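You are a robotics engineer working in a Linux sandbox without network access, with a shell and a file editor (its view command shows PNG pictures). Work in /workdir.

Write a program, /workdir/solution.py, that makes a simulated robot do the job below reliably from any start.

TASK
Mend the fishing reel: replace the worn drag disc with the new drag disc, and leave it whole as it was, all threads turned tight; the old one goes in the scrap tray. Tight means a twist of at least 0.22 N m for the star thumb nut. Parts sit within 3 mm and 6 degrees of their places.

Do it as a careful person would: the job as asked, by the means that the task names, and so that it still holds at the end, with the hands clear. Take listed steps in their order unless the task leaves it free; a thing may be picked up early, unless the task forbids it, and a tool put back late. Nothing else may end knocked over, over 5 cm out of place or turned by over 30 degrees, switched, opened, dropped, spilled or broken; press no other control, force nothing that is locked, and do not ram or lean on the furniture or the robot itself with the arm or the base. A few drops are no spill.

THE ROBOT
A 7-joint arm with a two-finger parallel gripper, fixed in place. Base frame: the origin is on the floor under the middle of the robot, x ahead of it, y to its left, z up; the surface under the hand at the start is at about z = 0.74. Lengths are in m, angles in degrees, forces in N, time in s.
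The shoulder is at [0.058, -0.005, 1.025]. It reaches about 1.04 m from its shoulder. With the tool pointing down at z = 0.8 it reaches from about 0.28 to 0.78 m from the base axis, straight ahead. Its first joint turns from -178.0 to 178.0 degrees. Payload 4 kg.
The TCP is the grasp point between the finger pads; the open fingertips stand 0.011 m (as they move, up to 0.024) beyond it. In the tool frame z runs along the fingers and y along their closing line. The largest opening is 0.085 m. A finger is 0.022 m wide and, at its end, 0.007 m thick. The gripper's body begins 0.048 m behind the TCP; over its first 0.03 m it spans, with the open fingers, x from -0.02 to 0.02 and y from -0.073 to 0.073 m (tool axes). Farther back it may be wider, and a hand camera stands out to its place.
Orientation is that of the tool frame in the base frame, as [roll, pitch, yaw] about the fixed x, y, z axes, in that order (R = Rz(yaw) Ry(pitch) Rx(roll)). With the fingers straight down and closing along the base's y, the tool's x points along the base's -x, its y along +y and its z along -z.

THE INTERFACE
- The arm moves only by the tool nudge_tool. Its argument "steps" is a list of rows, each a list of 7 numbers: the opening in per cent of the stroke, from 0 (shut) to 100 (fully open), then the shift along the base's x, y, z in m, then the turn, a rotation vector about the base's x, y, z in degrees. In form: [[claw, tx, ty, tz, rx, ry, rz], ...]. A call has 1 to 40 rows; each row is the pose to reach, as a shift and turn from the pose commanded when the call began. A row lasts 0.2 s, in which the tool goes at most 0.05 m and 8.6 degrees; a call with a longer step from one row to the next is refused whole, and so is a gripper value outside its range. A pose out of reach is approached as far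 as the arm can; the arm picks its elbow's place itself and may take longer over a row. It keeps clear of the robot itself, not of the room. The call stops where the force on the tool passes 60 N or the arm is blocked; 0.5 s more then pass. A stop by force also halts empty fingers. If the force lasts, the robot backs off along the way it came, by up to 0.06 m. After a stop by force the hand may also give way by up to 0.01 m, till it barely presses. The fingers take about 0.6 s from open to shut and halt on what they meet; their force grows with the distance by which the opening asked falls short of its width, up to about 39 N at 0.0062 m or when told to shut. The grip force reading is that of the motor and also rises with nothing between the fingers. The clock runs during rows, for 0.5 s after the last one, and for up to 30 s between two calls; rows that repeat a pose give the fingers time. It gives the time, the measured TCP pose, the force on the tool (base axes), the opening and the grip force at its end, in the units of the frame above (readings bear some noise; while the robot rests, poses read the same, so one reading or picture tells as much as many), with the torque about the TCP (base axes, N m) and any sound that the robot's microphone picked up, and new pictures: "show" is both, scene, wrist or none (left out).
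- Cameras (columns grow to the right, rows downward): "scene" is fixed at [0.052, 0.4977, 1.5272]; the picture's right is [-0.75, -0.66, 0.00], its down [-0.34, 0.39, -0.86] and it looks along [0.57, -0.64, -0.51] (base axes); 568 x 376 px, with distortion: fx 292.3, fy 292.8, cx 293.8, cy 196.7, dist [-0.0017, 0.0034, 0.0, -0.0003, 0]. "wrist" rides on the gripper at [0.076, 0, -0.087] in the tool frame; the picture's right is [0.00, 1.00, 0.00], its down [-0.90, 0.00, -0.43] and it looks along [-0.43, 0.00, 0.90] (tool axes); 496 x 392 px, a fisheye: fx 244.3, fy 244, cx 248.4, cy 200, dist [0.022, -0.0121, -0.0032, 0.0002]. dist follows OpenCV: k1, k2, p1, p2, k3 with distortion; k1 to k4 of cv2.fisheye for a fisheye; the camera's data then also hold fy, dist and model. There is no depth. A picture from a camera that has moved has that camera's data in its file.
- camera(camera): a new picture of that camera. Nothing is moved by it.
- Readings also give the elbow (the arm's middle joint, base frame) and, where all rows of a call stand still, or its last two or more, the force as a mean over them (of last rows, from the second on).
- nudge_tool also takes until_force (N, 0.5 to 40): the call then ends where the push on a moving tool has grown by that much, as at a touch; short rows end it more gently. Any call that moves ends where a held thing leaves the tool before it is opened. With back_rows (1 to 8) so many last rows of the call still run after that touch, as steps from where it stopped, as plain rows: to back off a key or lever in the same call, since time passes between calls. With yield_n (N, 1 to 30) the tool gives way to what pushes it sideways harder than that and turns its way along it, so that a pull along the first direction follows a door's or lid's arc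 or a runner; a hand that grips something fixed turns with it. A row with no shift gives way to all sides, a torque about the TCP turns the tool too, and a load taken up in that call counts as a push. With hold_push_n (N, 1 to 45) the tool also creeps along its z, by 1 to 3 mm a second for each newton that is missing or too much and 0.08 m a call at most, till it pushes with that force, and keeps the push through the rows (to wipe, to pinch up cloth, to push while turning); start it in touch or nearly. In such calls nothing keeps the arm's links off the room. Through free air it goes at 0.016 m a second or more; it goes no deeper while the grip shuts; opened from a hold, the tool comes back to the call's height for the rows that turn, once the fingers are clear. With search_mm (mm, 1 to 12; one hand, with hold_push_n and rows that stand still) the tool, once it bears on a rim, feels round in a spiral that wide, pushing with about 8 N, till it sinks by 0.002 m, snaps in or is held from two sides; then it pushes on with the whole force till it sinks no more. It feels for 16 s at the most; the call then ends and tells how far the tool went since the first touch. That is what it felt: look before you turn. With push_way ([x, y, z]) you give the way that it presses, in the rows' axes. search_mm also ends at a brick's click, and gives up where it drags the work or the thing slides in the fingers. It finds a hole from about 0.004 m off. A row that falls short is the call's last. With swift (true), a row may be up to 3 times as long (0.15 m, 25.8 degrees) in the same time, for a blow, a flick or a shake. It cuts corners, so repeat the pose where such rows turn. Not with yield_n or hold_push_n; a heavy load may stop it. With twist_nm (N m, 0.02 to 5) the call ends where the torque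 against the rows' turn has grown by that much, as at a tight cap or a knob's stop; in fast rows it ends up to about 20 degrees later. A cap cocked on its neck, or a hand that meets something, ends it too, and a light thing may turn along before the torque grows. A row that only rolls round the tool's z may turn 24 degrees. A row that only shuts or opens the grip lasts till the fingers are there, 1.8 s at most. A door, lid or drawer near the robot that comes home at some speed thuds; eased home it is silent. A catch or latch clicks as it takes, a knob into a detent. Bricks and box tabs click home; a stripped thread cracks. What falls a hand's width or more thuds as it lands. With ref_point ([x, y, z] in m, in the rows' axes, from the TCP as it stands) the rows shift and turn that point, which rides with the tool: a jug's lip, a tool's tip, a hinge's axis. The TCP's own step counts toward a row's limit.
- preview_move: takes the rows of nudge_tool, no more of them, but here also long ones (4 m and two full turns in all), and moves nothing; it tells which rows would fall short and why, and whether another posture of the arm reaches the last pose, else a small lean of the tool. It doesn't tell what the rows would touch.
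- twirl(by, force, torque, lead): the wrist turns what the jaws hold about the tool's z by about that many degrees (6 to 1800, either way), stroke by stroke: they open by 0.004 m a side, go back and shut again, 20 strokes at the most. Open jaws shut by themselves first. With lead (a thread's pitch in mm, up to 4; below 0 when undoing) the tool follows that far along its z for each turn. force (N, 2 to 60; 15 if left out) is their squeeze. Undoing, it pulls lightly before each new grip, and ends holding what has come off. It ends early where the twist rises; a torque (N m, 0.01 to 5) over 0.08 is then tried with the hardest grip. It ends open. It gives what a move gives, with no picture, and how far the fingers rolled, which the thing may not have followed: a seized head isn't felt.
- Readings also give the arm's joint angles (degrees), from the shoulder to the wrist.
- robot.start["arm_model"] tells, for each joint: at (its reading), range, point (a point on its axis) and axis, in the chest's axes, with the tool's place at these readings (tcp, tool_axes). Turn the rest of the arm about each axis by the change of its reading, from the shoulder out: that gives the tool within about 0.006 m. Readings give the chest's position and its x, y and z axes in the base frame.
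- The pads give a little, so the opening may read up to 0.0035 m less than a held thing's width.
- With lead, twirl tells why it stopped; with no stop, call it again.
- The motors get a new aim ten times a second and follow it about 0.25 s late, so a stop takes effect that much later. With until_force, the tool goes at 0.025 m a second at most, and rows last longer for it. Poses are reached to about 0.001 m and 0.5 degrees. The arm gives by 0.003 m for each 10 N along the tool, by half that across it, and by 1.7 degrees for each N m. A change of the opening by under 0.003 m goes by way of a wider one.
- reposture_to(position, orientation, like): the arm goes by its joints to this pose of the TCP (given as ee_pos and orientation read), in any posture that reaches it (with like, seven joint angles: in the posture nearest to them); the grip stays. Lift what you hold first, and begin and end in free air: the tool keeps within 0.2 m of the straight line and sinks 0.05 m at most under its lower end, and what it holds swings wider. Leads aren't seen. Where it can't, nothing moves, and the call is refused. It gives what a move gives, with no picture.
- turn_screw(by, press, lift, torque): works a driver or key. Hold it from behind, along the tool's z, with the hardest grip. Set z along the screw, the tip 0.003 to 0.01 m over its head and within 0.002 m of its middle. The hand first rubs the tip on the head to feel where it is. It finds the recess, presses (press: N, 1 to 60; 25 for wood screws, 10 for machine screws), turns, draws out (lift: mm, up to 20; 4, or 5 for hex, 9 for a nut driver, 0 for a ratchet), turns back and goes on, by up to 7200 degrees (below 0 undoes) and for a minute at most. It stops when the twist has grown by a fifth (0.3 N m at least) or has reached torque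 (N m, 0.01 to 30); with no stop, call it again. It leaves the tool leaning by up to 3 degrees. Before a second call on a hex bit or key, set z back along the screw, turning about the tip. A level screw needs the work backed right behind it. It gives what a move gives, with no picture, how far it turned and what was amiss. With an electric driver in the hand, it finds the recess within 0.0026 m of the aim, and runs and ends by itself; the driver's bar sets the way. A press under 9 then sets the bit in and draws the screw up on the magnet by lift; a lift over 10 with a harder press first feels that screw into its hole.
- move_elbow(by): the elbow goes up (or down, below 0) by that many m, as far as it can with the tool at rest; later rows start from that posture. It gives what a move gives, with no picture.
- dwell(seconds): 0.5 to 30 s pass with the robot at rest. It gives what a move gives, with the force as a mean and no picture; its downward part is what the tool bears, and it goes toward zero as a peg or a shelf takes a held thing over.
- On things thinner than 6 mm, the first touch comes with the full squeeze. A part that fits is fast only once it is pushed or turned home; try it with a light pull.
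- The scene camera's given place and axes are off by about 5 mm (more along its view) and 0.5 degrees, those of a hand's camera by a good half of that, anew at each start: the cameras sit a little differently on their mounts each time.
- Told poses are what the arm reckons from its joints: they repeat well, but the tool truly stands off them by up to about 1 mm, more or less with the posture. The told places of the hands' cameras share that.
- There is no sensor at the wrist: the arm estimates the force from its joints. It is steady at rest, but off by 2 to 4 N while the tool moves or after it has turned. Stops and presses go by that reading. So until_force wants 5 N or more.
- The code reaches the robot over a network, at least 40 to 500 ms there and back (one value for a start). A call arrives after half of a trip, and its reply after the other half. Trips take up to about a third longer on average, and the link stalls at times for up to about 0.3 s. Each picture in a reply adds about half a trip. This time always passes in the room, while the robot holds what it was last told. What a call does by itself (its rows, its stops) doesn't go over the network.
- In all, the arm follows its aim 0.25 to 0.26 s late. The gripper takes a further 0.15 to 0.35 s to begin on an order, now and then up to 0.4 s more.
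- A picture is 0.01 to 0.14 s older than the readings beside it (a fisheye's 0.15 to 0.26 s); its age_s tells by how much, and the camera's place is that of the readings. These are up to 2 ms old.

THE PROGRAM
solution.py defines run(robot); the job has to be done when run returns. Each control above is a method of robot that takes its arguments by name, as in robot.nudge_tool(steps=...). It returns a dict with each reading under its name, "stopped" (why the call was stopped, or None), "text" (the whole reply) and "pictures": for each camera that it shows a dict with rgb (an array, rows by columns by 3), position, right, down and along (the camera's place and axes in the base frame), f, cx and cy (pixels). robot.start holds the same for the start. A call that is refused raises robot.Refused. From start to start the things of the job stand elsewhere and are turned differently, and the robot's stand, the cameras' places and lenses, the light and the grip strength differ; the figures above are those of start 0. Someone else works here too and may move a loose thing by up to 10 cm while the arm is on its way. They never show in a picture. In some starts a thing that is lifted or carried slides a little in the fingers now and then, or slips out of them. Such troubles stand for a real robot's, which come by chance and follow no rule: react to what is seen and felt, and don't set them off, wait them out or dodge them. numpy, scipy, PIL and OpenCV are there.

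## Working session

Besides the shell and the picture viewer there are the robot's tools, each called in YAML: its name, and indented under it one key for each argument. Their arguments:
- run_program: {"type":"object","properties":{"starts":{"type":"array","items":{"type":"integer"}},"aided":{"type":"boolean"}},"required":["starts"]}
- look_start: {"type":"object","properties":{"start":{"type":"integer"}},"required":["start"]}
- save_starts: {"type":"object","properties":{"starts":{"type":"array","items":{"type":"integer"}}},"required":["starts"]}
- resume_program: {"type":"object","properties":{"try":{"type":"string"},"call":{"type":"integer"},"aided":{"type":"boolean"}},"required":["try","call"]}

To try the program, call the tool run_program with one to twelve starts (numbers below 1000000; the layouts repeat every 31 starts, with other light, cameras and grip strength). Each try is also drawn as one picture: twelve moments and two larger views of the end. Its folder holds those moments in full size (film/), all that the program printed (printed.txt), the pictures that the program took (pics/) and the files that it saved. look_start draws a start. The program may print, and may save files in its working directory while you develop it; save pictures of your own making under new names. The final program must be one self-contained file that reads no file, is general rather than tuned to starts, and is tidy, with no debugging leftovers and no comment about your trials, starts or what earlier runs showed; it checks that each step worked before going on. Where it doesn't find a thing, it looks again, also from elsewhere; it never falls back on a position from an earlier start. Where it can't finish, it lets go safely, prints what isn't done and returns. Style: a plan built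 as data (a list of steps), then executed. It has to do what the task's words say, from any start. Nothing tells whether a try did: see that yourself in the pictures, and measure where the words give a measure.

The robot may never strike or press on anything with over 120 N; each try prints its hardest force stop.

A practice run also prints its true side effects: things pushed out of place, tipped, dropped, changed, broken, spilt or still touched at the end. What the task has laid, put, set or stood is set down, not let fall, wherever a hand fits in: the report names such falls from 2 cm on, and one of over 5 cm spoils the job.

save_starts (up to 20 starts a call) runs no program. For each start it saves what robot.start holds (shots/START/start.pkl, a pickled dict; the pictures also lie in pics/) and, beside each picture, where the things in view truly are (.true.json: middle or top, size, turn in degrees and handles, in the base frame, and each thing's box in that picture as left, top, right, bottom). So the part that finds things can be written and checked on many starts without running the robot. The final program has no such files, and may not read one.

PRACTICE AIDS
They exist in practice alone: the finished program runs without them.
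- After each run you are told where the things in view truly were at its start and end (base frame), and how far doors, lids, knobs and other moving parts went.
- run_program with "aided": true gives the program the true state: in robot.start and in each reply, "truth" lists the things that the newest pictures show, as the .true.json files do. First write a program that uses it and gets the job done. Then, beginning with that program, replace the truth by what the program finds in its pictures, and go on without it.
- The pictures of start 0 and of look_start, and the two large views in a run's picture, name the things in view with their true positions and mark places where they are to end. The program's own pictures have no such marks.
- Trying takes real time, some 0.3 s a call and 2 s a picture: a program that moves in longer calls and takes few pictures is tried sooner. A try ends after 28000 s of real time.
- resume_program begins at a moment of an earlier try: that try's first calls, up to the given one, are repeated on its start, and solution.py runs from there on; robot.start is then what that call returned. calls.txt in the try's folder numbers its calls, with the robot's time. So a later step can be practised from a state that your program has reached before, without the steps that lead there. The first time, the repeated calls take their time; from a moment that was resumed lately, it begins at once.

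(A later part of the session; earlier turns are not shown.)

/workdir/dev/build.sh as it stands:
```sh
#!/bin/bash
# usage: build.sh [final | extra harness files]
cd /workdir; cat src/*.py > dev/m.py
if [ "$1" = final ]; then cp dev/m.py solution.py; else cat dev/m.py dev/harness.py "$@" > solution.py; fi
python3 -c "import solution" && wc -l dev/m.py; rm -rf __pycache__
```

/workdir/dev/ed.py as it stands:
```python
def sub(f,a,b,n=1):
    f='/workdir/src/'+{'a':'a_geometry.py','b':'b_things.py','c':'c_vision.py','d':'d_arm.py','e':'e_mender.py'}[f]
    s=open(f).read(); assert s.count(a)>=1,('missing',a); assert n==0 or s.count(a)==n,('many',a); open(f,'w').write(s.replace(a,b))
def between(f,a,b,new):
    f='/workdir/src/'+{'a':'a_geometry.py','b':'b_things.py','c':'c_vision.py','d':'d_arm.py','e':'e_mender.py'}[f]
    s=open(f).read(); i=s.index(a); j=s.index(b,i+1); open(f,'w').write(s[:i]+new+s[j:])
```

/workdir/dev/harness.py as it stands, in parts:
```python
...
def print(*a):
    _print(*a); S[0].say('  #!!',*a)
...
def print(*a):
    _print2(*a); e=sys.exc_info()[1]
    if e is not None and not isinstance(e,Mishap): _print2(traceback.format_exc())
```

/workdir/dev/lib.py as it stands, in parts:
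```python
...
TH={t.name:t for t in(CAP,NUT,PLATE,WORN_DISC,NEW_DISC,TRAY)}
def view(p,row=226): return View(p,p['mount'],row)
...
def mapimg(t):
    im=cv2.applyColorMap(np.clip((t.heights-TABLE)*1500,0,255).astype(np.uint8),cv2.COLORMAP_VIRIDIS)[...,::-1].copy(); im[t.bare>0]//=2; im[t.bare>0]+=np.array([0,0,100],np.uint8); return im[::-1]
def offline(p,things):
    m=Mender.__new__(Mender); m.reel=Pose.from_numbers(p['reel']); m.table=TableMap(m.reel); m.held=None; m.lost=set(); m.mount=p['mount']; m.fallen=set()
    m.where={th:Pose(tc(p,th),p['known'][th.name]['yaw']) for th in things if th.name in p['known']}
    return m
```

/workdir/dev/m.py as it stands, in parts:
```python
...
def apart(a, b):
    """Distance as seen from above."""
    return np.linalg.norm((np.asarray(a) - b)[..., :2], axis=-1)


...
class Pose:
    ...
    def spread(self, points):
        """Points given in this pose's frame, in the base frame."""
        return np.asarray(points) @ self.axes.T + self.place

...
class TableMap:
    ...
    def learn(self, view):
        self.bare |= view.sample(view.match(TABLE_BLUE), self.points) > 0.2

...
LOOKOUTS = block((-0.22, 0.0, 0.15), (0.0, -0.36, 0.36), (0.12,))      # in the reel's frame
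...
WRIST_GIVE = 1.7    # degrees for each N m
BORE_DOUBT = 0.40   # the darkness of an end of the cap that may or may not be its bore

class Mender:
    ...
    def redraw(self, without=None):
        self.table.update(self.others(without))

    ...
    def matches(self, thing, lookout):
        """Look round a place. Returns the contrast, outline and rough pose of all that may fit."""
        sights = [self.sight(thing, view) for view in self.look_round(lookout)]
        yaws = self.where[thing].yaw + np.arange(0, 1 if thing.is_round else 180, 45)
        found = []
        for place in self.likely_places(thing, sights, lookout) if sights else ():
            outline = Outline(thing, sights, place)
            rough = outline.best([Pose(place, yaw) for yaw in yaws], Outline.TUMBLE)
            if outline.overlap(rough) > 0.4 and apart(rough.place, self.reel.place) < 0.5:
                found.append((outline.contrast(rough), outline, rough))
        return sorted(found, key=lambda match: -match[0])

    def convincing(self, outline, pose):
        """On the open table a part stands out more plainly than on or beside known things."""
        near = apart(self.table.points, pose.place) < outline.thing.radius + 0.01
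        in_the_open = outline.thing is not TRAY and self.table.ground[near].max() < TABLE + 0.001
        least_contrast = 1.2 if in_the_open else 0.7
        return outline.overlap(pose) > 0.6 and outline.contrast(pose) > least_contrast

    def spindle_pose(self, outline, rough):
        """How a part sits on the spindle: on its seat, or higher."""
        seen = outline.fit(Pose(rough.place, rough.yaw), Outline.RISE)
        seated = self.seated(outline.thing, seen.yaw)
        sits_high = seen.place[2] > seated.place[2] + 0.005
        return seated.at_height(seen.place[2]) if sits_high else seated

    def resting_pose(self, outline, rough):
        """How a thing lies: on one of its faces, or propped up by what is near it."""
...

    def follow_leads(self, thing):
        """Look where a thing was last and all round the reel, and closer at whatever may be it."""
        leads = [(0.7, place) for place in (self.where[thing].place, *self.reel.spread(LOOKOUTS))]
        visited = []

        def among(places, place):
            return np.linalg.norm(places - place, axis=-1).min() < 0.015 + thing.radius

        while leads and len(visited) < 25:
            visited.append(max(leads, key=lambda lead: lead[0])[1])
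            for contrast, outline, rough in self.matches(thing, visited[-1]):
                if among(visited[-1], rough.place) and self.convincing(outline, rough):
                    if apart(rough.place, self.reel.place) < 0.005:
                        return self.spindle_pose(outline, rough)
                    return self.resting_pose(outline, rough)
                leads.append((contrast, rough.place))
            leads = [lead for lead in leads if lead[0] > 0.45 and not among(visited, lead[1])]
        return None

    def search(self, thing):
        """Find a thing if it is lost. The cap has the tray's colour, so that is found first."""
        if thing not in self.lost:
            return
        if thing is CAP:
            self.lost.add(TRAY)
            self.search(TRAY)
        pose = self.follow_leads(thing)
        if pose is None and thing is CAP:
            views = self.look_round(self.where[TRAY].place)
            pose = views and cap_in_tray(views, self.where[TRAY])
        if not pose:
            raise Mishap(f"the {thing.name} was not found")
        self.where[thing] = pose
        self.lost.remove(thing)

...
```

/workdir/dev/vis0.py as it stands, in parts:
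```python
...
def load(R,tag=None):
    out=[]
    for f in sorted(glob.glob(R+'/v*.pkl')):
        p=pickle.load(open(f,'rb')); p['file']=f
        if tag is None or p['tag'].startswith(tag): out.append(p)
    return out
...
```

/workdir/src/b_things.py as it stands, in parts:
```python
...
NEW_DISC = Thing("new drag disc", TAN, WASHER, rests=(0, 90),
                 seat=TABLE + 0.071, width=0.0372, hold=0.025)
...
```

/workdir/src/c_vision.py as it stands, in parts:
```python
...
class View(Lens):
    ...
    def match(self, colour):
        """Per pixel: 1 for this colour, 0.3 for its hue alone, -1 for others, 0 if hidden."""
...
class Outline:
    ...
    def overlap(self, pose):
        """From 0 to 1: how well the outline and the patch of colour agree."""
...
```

```bash
cd /workdir; cat > dev/t38.py <<'EOF'
from lib import *
for R in sys.argv[1:]:
    allp=[p for p in load(R) if p.get('model')=='fisheye' and np.any(p['mount'])]
    m=offline(allp[-1],TH.values())
    for p in allp[:90]: m.table.learn(view(p,204))
    ps=[p for p in allp if p['tag'].endswith('look_from') and 'bore' not in p['tag']]; seen=[]
    for i in range(len(ps)-3,30,-1):
        a,b,c=ps[i:i+3]; e=[np.array(q['position']) for q in (a,b,c)]
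        if abs(apart(e[0],e[2])-.16)>.004 or abs(apart(e[0],e[1])-.1063)>.004 or abs(apart(e[2],e[1])-.1063)>.004: continue
        if any(np.linalg.norm(e[1]-s)<.05 for s in seen): continue
        seen.append(e[1]); vs=[view(q) for q in (a,b,c)]; m.look_round=lambda place:vs; m.where=offline(b,TH.values()).where
        for th in TH.values():
            m.lost={th}
            for con,o,r in m.matches(th,e[1]):
                if apart(r.place,m.where[th].place)>.02 and o.overlap(r)>.6 and (con>.9 or m.convincing(o,r)):
                    print(b['file'],th.name,'rel',((r.place-m.reel.place)@m.reel.axes*1000).round(),'off',round(1000*apart(r.place,e[1])),'z',round(e[1][2],2),'ov',round(float(o.overlap(r)),2),'con',round(con,2),m.convincing(o,r),flush=True)
    print(R,len(seen))
EOF
time (timeout 560 python3 dev/t38.py runs/030_start104 runs/026_start6 > /tmp/o1 2>&1 & timeout 560 python3 dev/t38.py runs/030_start107 runs/026_start16 > /tmp/o2 2>&1; wait); cat /tmp/o1 /tmp/o2
```

```text
runs/030_start104/v1029.pkl pressure plate rel [-63. 460.  23.] off 42 z 0.93 ov 0.71 con 0.93 False
runs/030_start104/v1029.pkl pressure plate rel [-64. 410.  21.] off 11 z 0.93 ov 0.72 con 0.92 False
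runs/030_start104/v1029.pkl new drag disc rel [-57. 457.  22.] off 41 z 0.93 ov 0.69 con 0.96 False
runs/030_start104 11
runs/026_start6/v0976.pkl worn drag disc rel [-47. -60.   5.] off 192 z 0.93 ov 0.7 con 0.81 True
runs/026_start6 8
runs/030_start107/v0749.pkl pressure plate rel [-59. 411.  22.] off 26 z 0.93 ov 0.71 con 1.01 False
runs/030_start107/v0749.pkl pressure plate rel [-58. 459.  22.] off 25 z 0.93 ov 0.71 con 0.99 False
runs/030_start107/v0697.pkl pressure plate rel [-54.  52.  36.] off 69 z 1.04 ov 0.79 con 0.71 True
runs/030_start107 11
runs/026_start16 5
real	2m0.418s
user	3m29.025s
sys	0m3.689s
```

```bash
cd /workdir; grep -n -B8 -A1 "no room" runs/030_start104/log.txt | cut -c1-200; cat > dev/t39.py <<'EOF'
import sys,importlib
sys.modules['m']=importlib.import_module(sys.argv[1])
from lib import *
R='runs/030_start104'
allp=[p for p in load(R) if p.get('model')=='fisheye' and int(p['file'][-8:-4])<215]
m=offline(allp[-1],TH.values())
for p in allp: m.table.learn(view(p,204))
m.redraw(NEW_DISC); cv2.imwrite(f'pics/{sys.argv[1]}.png',mapimg(m.table)[...,::-1])
EOF
python3 dev/t39.py m_old; python3 dev/t39.py m; python3 -c "
import cv2,numpy as np; cv2.imwrite('pics/a.png',cv2.resize(np.hstack([cv2.imread('pics/m_old.png'),cv2.imread('pics/m.png')]),None,fx=1.4,fy=1.4))"
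```

```text
311-  # confirm d=1.4 worn drag disc at [349.18 481.32 748.5 ] tilt 0 err [ 0.18 -0.68  0.  ] true tilt 0 dyaw 30
312-235 drag_clear>travel [0.3486, 0.4055, 1.08] [180.0, -0.1, 89.8] F [0.2, 0.7, -1.1] T -0.29 g 0.054 j 43 27 -21 66 9 88 28 
313-236 drag_clear>travel [0.1588, 0.5208, 1.0799] [180.0, 0.0, 89.8] F [0.4, 0.4, 0.8] T -0.09 g 0.0 j 68 33 -22 58 12 92 3 
314-237 drag_clear>travel [0.1585, 0.5203, 0.785] [-179.9, 0.0, 89.8] F [0.3, 0.5, 0.0] T -0.13 g 0.0 j 68 48 -18 87 18 47 -4 
315-238 drag_clear>feel [0.1586, 0.5205, 0.7729] [-179.9, 0.0, 89.8] F [-1.0, 0.1, 1.8] T 0.08 g 0.0 j 69 49 -18 88 19 46 -4 ['stopped in row 13: the force on the tool changed by as much as was ask']
316-239 choose_grasp>drag_clear [0.1586, 0.5206, 0.7728] [-179.9, -0.1, 89.8] F [-1.4, -1.2, 6.8] T 0.1 g 0.0 j 69 49 -18 88 19 46 -4 
317-240 choose_grasp>drag_clear [0.1522, 0.4984, 0.773] [-179.9, -0.3, 89.8] F [0.9, 2.0, 2.7] T -0.07 g 0.0 j 69 47 -17 93 19 42 -5 
318-241 drag_clear>rise [0.1522, 0.4966, 0.8955] [-179.9, 0.0, 89.8] F [1.3, -0.1, -2.2] T -0.19 g 0.0 j 66 37 -21 87 14 59 -2 
319:  #!! Trouble in the step 'put the new drag disc on': there was no room to grip the new drag disc
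320-242 look_from>travel [0.1517, 0.496, 1.0806] [-179.9, -0.1, 89.8] F [0.2, -0.5, -1.7] T -0.14 g 0.0 j 66 29 -24 64 11 89 2 
```

View /workdir/pics/a.png

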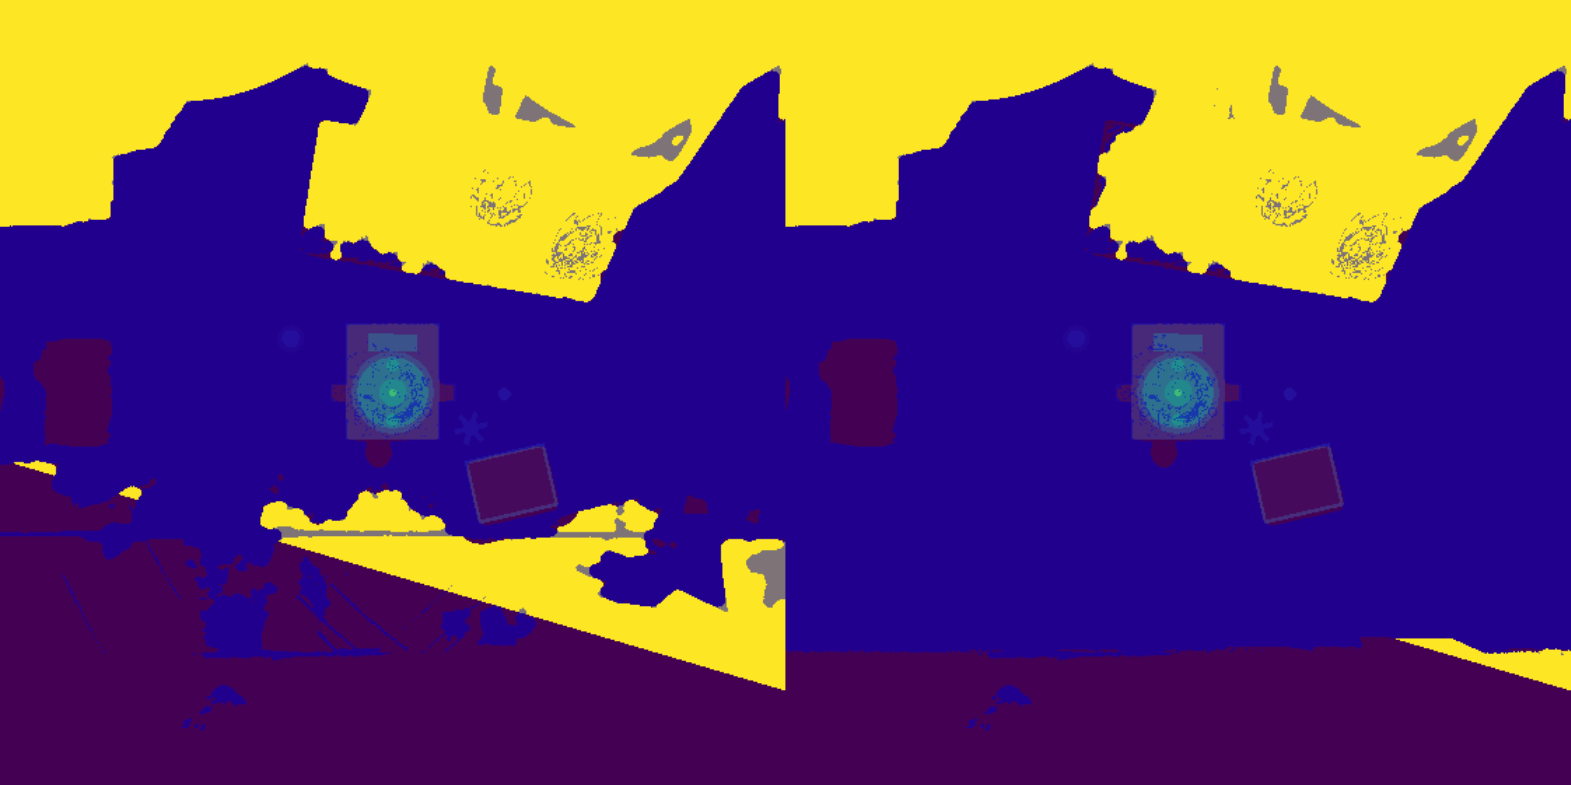

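```bash
cd /workdir; cat > dev/p8.py <<'EOF'
from ed import *
sub('e','least_contrast = 1.2 if in_the_open else 0.7','least_contrast = PLAIN if in_the_open else FAINT')
sub('e','''BORE_DOUBT = 0.40 ''','''PLAIN = 1.12        # the contrast of a part that stands out beyond doubt
FAINT = 0.70        # the least contrast of a part among like colours
BORE_DOUBT = 0.40 ''')
between('e','    def follow_leads(','    def search(','''    def follow_leads(self, thing):
        """Look where a thing was last and all round the reel, and closer at whatever may be it.

        Returns its pose, or None. After setbacks a faint match counts only once no lead is left.
        """
        leads = [(FAINT, place) for place in (self.where[thing].place, *self.reel.spread(LOOKOUTS))]
        enough = FAINT if self.setbacks < 2 else PLAIN
        visited, best, best_contrast = [], None, 0.0

        def among(places, place):
            return np.linalg.norm(places - place, axis=-1).min() < 0.015 + thing.radius

        while leads and len(visited) < 25 and best_contrast < enough:
            visited.append(max(leads, key=lambda lead: lead[0])[1])
            for contrast, outline, rough in self.matches(thing, visited[-1]):
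                if (contrast > best_contrast and among(visited[-1], rough.place)
                        and self.convincing(outline, rough)):
                    best, best_contrast = (outline, rough), contrast
                leads.append((contrast, rough.place))
            leads = [lead for lead in leads if lead[0] > 0.45 and not among(visited, lead[1])]
        if not best:
            return None
        on_axis = apart(best[1].place, self.reel.place) < 0.005
        return self.spindle_pose(*best) if on_axis else self.resting_pose(*best)

''')
sub('e','''        return sorted(found, key=lambda match: -match[0])
''','''        return found
''')
EOF
python3 dev/p8.py; dev/build.sh; rm -rf runs/026* runs/00* runs/01[0-2]*
```

```text
1503 dev/m.py
```

run_program:
  starts: [104,107,215,220,234,235,206,221,228,230,201,227]
  aided: true

```text
start 104: the program ran to its end; ended at 827 s after 390 calls; force stops 0; side effects: none; picture: runs/033_start104/film.png
truly, at the start (base frame, m): reel spool middle [0.18, 0.61, 0.799], turned 0.0 degrees; new drag disc middle [0.16, 0.524, 0.744], turned -57.0 degrees; pressure plate middle [0.18, 0.61, 0.826], turned 0.0 degrees; star thumb nut middle [0.18, 0.61, 0.839], turned 0.0 degrees; spindle cap middle [0.18, 0.61, 0.856], turned 0.0 degrees; worn drag disc middle [0.18, 0.61, 0.815], turned 0.0 degrees; reel scrap top [0.349, 0.48, 0.744], turned 13.0 degrees; scrap tray middle [0.349, 0.48, 0.751], turned 13.0 degrees
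truly, at the end (base frame, m): reel spool middle [0.18, 0.61, 0.799], turned 0.0 degrees; new drag disc middle [0.18, 0.609, 0.815], turned 124.0 degrees; pressure plate middle [0.179, 0.61, 0.826], turned 0.0 degrees; star thumb nut middle [0.18, 0.61, 0.839], turned -67.0 degrees; spindle cap middle [0.18, 0.61, 0.856], turned 0.0 degrees; worn drag disc middle [0.348, 0.482, 0.748], turned 0.0 degrees; reel scrap top [0.349, 0.48, 0.744], turned 13.0 degrees; scrap tray middle [0.349, 0.48, 0.751], turned 13.0 degrees
TWIST [0.23, 0.51, 0.58] 0.48 0.71 0.0432 0.833 True
The reel is mended, and the worn disc lies in the scrap tray.
cpu 19 calls 390 clock 826.5

start 107: the program ran to its end; ended at 774 s after 393 calls; force stops 0; side effects: none; picture: runs/033_start107/film.png
truly, at the start (base frame, m): reel spool middle [0.558, 0.375, 0.799], turned -45.0 degrees; new drag disc middle [0.376, 0.468, 0.744], turned 4.0 degrees; pressure plate middle [0.558, 0.375, 0.826], turned -45.0 degrees; star thumb nut middle [0.558, 0.375, 0.839], turned -45.0 degrees; spindle cap middle [0.558, 0.375, 0.856], turned -45.0 degrees; worn drag disc middle [0.558, 0.375, 0.815], turned -45.0 degrees; reel scrap top [0.574, 0.175, 0.744], turned -71.0 degrees
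truly, at the end (base frame, m): reel spool middle [0.558, 0.375, 0.799], turned -45.0 degrees; new drag disc middle [0.559, 0.376, 0.815], turned 7.0 degrees; pressure plate middle [0.559, 0.375, 0.826], turned -42.0 degrees; star thumb nut middle [0.558, 0.375, 0.839], turned -178.0 degrees; spindle cap middle [0.558, 0.375, 0.856], turned -45.0 degrees; worn drag disc middle [0.576, 0.176, 0.748], turned -45.0 degrees; reel scrap top [0.574, 0.175, 0.744], turned -71.0 degrees; scrap tray middle [0.574, 0.175, 0.751], turned -71.0 degrees
Trouble in the step 'lift the pressure plate off and set it aside': the pressure plate slipped out of the fingers
TWIST [0.37, 0.49, 0.51] 0.38 0.65 0.0437 0.833 True
The reel is mended, and the worn disc lies in the scrap tray.
cpu 21 calls 393 clock 773.8

start 215: the program ran to its end; ended at 981 s after 425 calls; force stops 0; side effects: none; picture: runs/033_start215/film.png
truly, at the start (base frame, m): reel spool middle [0.629, 0.304, 0.799], turned -45.0 degrees; new drag disc middle [0.504, 0.412, 0.744], turned 176.0 degrees; pressure plate middle [0.629, 0.304, 0.826], turned -45.0 degrees; star thumb nut middle [0.629, 0.304, 0.839], turned -45.0 degrees; spindle cap middle [0.629, 0.304, 0.856], turned -45.0 degrees; worn drag disc middle [0.629, 0.304, 0.815], turned -45.0 degrees; reel scrap top [0.756, 0.122, 0.744], turned -48.0 degrees; coil pin middle [0.29, 0.58, 0.768], turned -45.0 degrees; mosquito coil middle [0.346, 0.636, 0.778], turned -45.0 degrees; coil rest middle [0.322, 0.612, 0.761], turned -45.0 degrees
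truly, at the end (base frame, m): reel spool middle [0.629, 0.304, 0.799], turned -45.0 degrees; new drag disc middle [0.629, 0.304, 0.815], turned 176.0 degrees; pressure plate middle [0.63, 0.305, 0.826], turned -46.0 degrees; star thumb nut middle [0.629, 0.304, 0.839], turned 69.0 degrees; spindle cap middle [0.629, 0.304, 0.856], turned -45.0 degrees; worn drag disc middle [0.757, 0.124, 0.748], turned -30.0 degrees; reel scrap top [0.756, 0.121, 0.744], turned -48.0 degrees; scrap tray middle [0.756, 0.121, 0.751], turned -48.0 degrees
TWIST [0.4, 0.36, 0.43] 0.32 0.35 0.0431 0.833 False
TWIST [0.61, 0.55, 0.76] 0.55 0.76 0.0436 0.833 True
The reel is mended, and the worn disc lies in the scrap tray.
cpu 22 calls 425 clock 980.6

start 220: the program ran to its end; ended at 916 s after 470 calls; force stops 0; side effects: none; picture: runs/033_start220/film.png
truly, at the start (base frame, m): reel spool middle [0.18, 0.61, 0.799], turned 0.0 degrees; new drag disc middle [0.151, 0.432, 0.744], turned 126.0 degrees; pressure plate middle [0.18, 0.61, 0.826], turned 0.0 degrees; star thumb nut middle [0.18, 0.61, 0.839], turned 0.0 degrees; spindle cap middle [0.18, 0.61, 0.856], turned 0.0 degrees; worn drag disc middle [0.18, 0.61, 0.815], turned 0.0 degrees; reel scrap top [0.328, 0.513, 0.744], turned 5.0 degrees; scrap tray middle [0.328, 0.513, 0.751], turned 5.0 degrees
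truly, at the end (base frame, m): reel spool middle [0.18, 0.61, 0.799], turned 0.0 degrees; new drag disc middle [0.18, 0.61, 0.815], turned 126.0 degrees; pressure plate middle [0.179, 0.61, 0.826], turned 0.0 degrees; star thumb nut middle [0.18, 0.61, 0.839], turned 61.0 degrees; spindle cap middle [0.18, 0.61, 0.856], turned 166.0 degrees; worn drag disc middle [0.328, 0.515, 0.748], turned 0.0 degrees; reel scrap top [0.328, 0.513, 0.744], turned 5.0 degrees; scrap tray middle [0.328, 0.513, 0.751], turned 5.0 degrees
TWIST [0.44, 0.47, 0.37] 0.1 0.0 0.0432 0.8395 False
TWIST [0.6, 0.52, 0.47] 0.04 -0.0 0.0432 0.8392 False
TWIST [0.2, 0.28, 0.31] -0.07 0.0 0.0432 0.838 False
TWIST [0.45, 0.41, 0.54] -0.02 0.0 0.0432 0.8373 False
TWIST [0.35, 0.35, 0.4] -0.0 0.0 0.0432 0.8367 False
TWIST [0.56, 0.56, 0.56] 0.04 0.0 0.0432 0.8362 False
TWIST [0.48, 0.44, 0.49] -0.01 0.0 0.0432 0.8356 False
TWIST [0.47, 0.37, 0.38] 0.04 0.0 0.0432 0.8348 False
TWIST [0.5, 0.53, 0.45] 0.05 0.0 0.0432 0.8344 False
TWIST [0.4, 0.52, 0.48] 0.02 0.29 0.0432 0.8336 False
TWIST [0.4, 0.42, 0.26] 0.06 0.0 0.0432 0.8332 False
TWIST [0.51, 0.67, 0.52] 0.49 0.65 0.0432 0.833 True
Trouble in the step 'put the spindle cap back and press it home': the fingers missed the spindle cap
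The reel is mended, and the worn disc lies in the scrap tray.
cpu 23 calls 470 clock 915.6

start 234: the program ran to its end; ended at 883 s after 383 calls; force stops 0; side effects: none; picture: runs/033_start234/film.png
truly, at the start (base frame, m): reel spool middle [0.71, -0.13, 0.799], turned -90.0 degrees; new drag disc middle [0.637, 0.0, 0.744], turned -151.0 degrees; pressure plate middle [0.71, -0.13, 0.826], turned -90.0 degrees; star thumb nut middle [0.71, -0.13, 0.839], turned -90.0 degrees; spindle cap middle [0.71, -0.13, 0.856], turned -90.0 degrees; worn drag disc middle [0.71, -0.13, 0.815], turned -90.0 degrees; reel scrap top [0.577, -0.201, 0.744], turned -66.0 degrees; scrap tray middle [0.577, -0.201, 0.751], turned -66.0 degrees
truly, at the end (base frame, m): reel spool middle [0.71, -0.13, 0.799], turned -90.0 degrees; new drag disc middle [0.709, -0.13, 0.815], turned -145.0 degrees; pressure plate middle [0.71, -0.13, 0.826], turned -91.0 degrees; star thumb nut middle [0.71, -0.13, 0.839], turned -40.0 degrees; spindle cap middle [0.71, -0.13, 0.856], turned -90.0 degrees; worn drag disc middle [0.579, -0.201, 0.748], turned -90.0 degrees; reel scrap top [0.577, -0.201, 0.744], turned -66.0 degrees; scrap tray middle [0.577, -0.201, 0.751], turned -66.0 degrees
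TWIST [0.57, 0.69, 0.84] 0.71 0.71 0.0435 0.833 True
The reel is mended, and the worn disc lies in the scrap tray.
cpu 17 calls 383 clock 882.7

start 235: the program ran to its end; ended at 990 s after 405 calls; force stops 0; side effects: none; picture: runs/033_start235/film.png
truly, at the start (base frame, m): reel spool middle [0.56, -0.13, 0.799], turned -90.0 degrees; new drag disc middle [0.635, -0.019, 0.744], turned 33.0 degrees; pressure plate middle [0.56, -0.13, 0.826], turned -90.0 degrees; star thumb nut middle [0.56, -0.13, 0.839], turned -90.0 degrees; spindle cap middle [0.56, -0.13, 0.856], turned -90.0 degrees; reel scrap top [0.487, -0.291, 0.744], turned -118.0 degrees; scrap tray middle [0.487, -0.291, 0.751], turned -118.0 degrees
truly, at the end (base frame, m): reel spool middle [0.56, -0.13, 0.799], turned -90.0 degrees; new drag disc middle [0.561, -0.13, 0.815], turned -28.0 degrees; pressure plate middle [0.56, -0.131, 0.826], turned -90.0 degrees; star thumb nut middle [0.56, -0.13, 0.839], turned -100.0 degrees; spindle cap middle [0.56, -0.13, 0.856], turned -90.0 degrees; worn drag disc middle [0.488, -0.29, 0.748], turned -110.0 degrees; reel scrap top [0.487, -0.291, 0.744], turned -118.0 degrees; scrap tray middle [0.487, -0.291, 0.751], turned -118.0 degrees
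TWIST [0.72, 0.42, 0.77] 0.77 0.82 0.0435 0.833 True
The reel is mended, and the worn disc lies in the scrap tray.
cpu 21 calls 405 clock 989.3

start 206: the program ran to its end; ended at 998 s after 446 calls; force stops 0; side effects: none; picture: runs/033_start206/film.png
truly, at the start (base frame, m): reel spool middle [0.558, 0.375, 0.799], turned -45.0 degrees; new drag disc middle [0.454, 0.457, 0.744], turned -173.0 degrees; pressure plate middle [0.558, 0.375, 0.826], turned -45.0 degrees; star thumb nut middle [0.558, 0.375, 0.839], turned -45.0 degrees; spindle cap middle [0.558, 0.375, 0.856], turned -45.0 degrees; worn drag disc middle [0.558, 0.375, 0.815], turned -45.0 degrees; reel scrap top [0.428, 0.308, 0.744], turned -151.0 degrees; scrap tray middle [0.428, 0.308, 0.751], turned -151.0 degrees
truly, at the end (base frame, m): reel spool middle [0.558, 0.375, 0.799], turned -45.0 degrees; new drag disc middle [0.558, 0.375, 0.815], turned -136.0 degrees; pressure plate middle [0.559, 0.375, 0.826], turned -48.0 degrees; star thumb nut middle [0.558, 0.375, 0.839], turned -113.0 degrees; spindle cap middle [0.558, 0.375, 0.856], turned -44.0 degrees; worn drag disc middle [0.429, 0.309, 0.748], turned 0.0 degrees; reel scrap top [0.428, 0.308, 0.744], turned -151.0 degrees; scrap tray middle [0.428, 0.308, 0.751], turned -151.0 degrees
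Trouble in the step 'put the pressure plate back': the fingers missed the pressure plate
TWIST [0.68, 0.71, 0.63] 0.62 0.76 0.0437 0.833 True
The reel is mended, and the worn disc lies in the scrap tray.
cpu 25 calls 446 clock 998.1

start 221: the program ran to its end; ended at 1022 s after 540 calls; force stops 0; side effects: none; picture: runs/033_start221/film.png
truly, at the start (base frame, m): reel spool middle [0.61, -0.18, 0.799], turned -90.0 degrees; new drag disc middle [0.398, -0.216, 0.744], turned 124.0 degrees; pressure plate middle [0.61, -0.18, 0.826], turned -90.0 degrees; star thumb nut middle [0.61, -0.18, 0.839], turned -90.0 degrees; spindle cap middle [0.61, -0.18, 0.856], turned -90.0 degrees; worn drag disc middle [0.61, -0.18, 0.815], turned -90.0 degrees; reel scrap top [0.625, -0.418, 0.744], turned -110.0 degrees
truly, at the end (base frame, m): reel spool middle [0.61, -0.18, 0.799], turned -90.0 degrees; new drag disc middle [0.61, -0.181, 0.815], turned 124.0 degrees; pressure plate middle [0.61, -0.181, 0.826], turned -83.0 degrees; star thumb nut middle [0.61, -0.18, 0.839], turned -98.0 degrees; spindle cap middle [0.61, -0.18, 0.856], turned -90.0 degrees; worn drag disc middle [0.627, -0.419, 0.748], turned -150.0 degrees; reel scrap top [0.625, -0.418, 0.744], turned -110.0 degrees; scrap tray middle [0.625, -0.418, 0.751], turned -110.0 degrees
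Trouble in the step 'put the star thumb nut back and turn it tight': the star thumb nut did not go on the spindle
Trouble in the step 'put the star thumb nut back and turn it tight': the star thumb nut slipped out of the fingers
Trouble in the step 'put the star thumb nut back and turn it tight': the star thumb nut did not go on the spindle
TWIST [0.61, 0.34, 0.76] 0.52 0.65 0.0436 0.833 True
The reel is mended, and the worn disc lies in the scrap tray.
cpu 37 calls 540 clock 1022.2

start 228: the program ran to its end; ended at 15 s after 17 calls; force stops 0; side effects: none; picture: runs/033_start228/film.png
truly, at the start (base frame, m): reel spool middle [0.18, 0.61, 0.799], turned 0.0 degrees; new drag disc middle [0.16, 0.524, 0.744], turned -57.0 degrees; pressure plate middle [0.18, 0.61, 0.826], turned 0.0 degrees; star thumb nut middle [0.18, 0.61, 0.839], turned 0.0 degrees; spindle cap middle [0.18, 0.61, 0.856], turned 0.0 degrees; reel scrap top [0.349, 0.48, 0.744], turned 13.0 degrees; coil pin middle [-0.255, 0.565, 0.768], turned 0.0 degrees
truly, at the end (base frame, m): reel spool middle [0.18, 0.61, 0.799], turned 0.0 degrees; new drag disc middle [0.16, 0.524, 0.744], turned -57.0 degrees; pressure plate middle [0.18, 0.61, 0.826], turned 0.0 degrees; star thumb nut middle [0.18, 0.61, 0.839], turned 0.0 degrees; spindle cap middle [0.18, 0.61, 0.856], turned 0.0 degrees; reel scrap top [0.349, 0.48, 0.744], turned 13.0 degrees; coil pin middle [-0.255, 0.565, 0.768], turned 0.0 degrees
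Trouble in the step 'find the reel': the arm did not arrive (out of reach)
Trouble in the step 'find the reel': the arm did not arrive (out of reach)
Trouble in the step 'find the reel': the arm did not arrive (out of reach)
Trouble in the step 'find the reel': the arm did not arrive (out of reach)
Trouble in the step 'find the reel': the arm did not arrive (out of reach)
Trouble in the step 'find the reel': the arm did not arrive (out of reach)
Trouble in the step 'find the reel': the arm did not arrive (out of reach)
Trouble in the step 'find the reel': the arm did not arrive (out of reach)
Not done: find the reel; measure the reel; find the scrap tray; find the new drag disc; pull the spindle cap off and set it aside; unscrew the star thumb nut and set it aside; lift the pressure plate off and set it aside; lay the worn drag disc in the scrap tray; put the new drag disc on; put the pressure plate back; put the star thumb nut back and turn it tight; put the spindle cap back and press it home; see that the worn drag disc still lies in the scrap tray; take the hand away
cpu 1 calls 17 clock 15.1

start 230: the program ran to its end; ended at 881 s after 450 calls; force stops 0; side effects: none; picture: runs/033_start230/film.png
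truly, at the start (base frame, m): reel spool middle [0.56, -0.03, 0.799], turned -90.0 degrees; new drag disc middle [0.581, 0.135, 0.744], turned 148.0 degrees; pressure plate middle [0.56, -0.03, 0.826], turned -90.0 degrees; star thumb nut middle [0.56, -0.03, 0.839], turned -90.0 degrees; spindle cap middle [0.56, -0.03, 0.856], turned -90.0 degrees; worn drag disc middle [0.56, -0.03, 0.815], turned -90.0 degrees; reel scrap top [0.456, -0.239, 0.744], turned -72.0 degrees; scrap tray middle [0.456, -0.239, 0.751], turned -72.0 degrees
truly, at the end (base frame, m): reel spool middle [0.56, -0.03, 0.799], turned -90.0 degrees; new drag disc middle [0.56, -0.03, 0.815], turned 145.0 degrees; pressure plate middle [0.559, -0.03, 0.826], turned -139.0 degrees; star thumb nut middle [0.56, -0.03, 0.839], turned 25.0 degrees; spindle cap middle [0.56, -0.03, 0.856], turned -105.0 degrees; worn drag disc middle [0.457, -0.238, 0.748], turned -90.0 degrees; reel scrap top [0.456, -0.239, 0.744], turned -72.0 degrees; scrap tray middle [0.456, -0.239, 0.751], turned -72.0 degrees
Trouble in the step 'put the pressure plate back': the fingers missed the pressure plate
TWIST [0.55, 0.56, 0.46] 0.06 0.0 0.0432 0.8398 False
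TWIST [0.36, 0.35, 0.33] -0.01 0.0 0.0432 0.8336 False
TWIST [0.38, 0.34, 0.12] 0.12 0.06 0.0432 0.8331 False
TWIST [0.29, 0.34, 0.34] 0.4 0.65 0.0432 0.833 True
The reel is mended, and the worn disc lies in the scrap tray.
cpu 25 calls 450 clock 881.2

start 201: the program ran to its end; ended at 815 s after 402 calls; force stops 0; side effects: none; picture: runs/033_start201/film.png
truly, at the start (base frame, m): reel spool middle [0.558, 0.375, 0.799], turned -45.0 degrees; new drag disc middle [0.421, 0.343, 0.744], turned -28.0 degrees; pressure plate middle [0.558, 0.375, 0.826], turned -45.0 degrees; star thumb nut middle [0.558, 0.375, 0.839], turned -45.0 degrees; spindle cap middle [0.558, 0.375, 0.856], turned -45.0 degrees; worn drag disc middle [0.558, 0.375, 0.815], turned -45.0 degrees; reel scrap top [0.533, 0.204, 0.744], turned -82.0 degrees; scrap tray middle [0.533, 0.204, 0.751], turned -82.0 degrees
truly, at the end (base frame, m): reel spool middle [0.558, 0.375, 0.799], turned -45.0 degrees; new drag disc middle [0.558, 0.376, 0.815], turned -27.0 degrees; pressure plate middle [0.559, 0.376, 0.826], turned -39.0 degrees; star thumb nut middle [0.558, 0.375, 0.839], turned -114.0 degrees; spindle cap middle [0.558, 0.375, 0.856], turned -45.0 degrees; worn drag disc middle [0.535, 0.206, 0.748], turned -60.0 degrees; reel scrap top [0.533, 0.204, 0.744], turned -82.0 degrees; scrap tray middle [0.533, 0.204, 0.751], turned -82.0 degrees
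Trouble in the step 'put the new drag disc on': the fingers missed the new drag disc
TWIST [0.43, 0.65, 0.69] 0.48 0.94 0.0436 0.833 True
The reel is mended, and the worn disc lies in the scrap tray.
cpu 21 calls 402 clock 814.9

start 227: the program ran to its end; ended at 842 s after 391 calls; force stops 0; side effects: none; picture: runs/033_start227/film.png
truly, at the start (base frame, m): reel spool middle [0.56, -0.23, 0.799], turned -90.0 degrees; new drag disc middle [0.395, -0.3, 0.744], turned -51.0 degrees; pressure plate middle [0.56, -0.23, 0.826], turned -90.0 degrees; star thumb nut middle [0.56, -0.23, 0.839], turned -90.0 degrees; spindle cap middle [0.56, -0.23, 0.856], turned -90.0 degrees; worn drag disc middle [0.56, -0.23, 0.815], turned -90.0 degrees; reel scrap top [0.513, -0.417, 0.744], turned -87.0 degrees
truly, at the end (base frame, m): reel spool middle [0.56, -0.231, 0.799], turned -90.0 degrees; new drag disc middle [0.56, -0.229, 0.815], turned -51.0 degrees; pressure plate middle [0.56, -0.231, 0.826], turned -90.0 degrees; star thumb nut middle [0.56, -0.23, 0.839], turned 139.0 degrees; spindle cap middle [0.56, -0.23, 0.856], turned -90.0 degrees; worn drag disc middle [0.514, -0.418, 0.748], turned -90.0 degrees; reel scrap top [0.513, -0.417, 0.744], turned -87.0 degrees; scrap tray middle [0.513, -0.417, 0.751], turned -87.0 degrees
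TWIST [0.36, 0.64, 0.44] 0.54 0.76 0.0435 0.833 True
The reel is mended, and the worn disc lies in the scrap tray.
cpu 18 calls 391 clock 842.0
```

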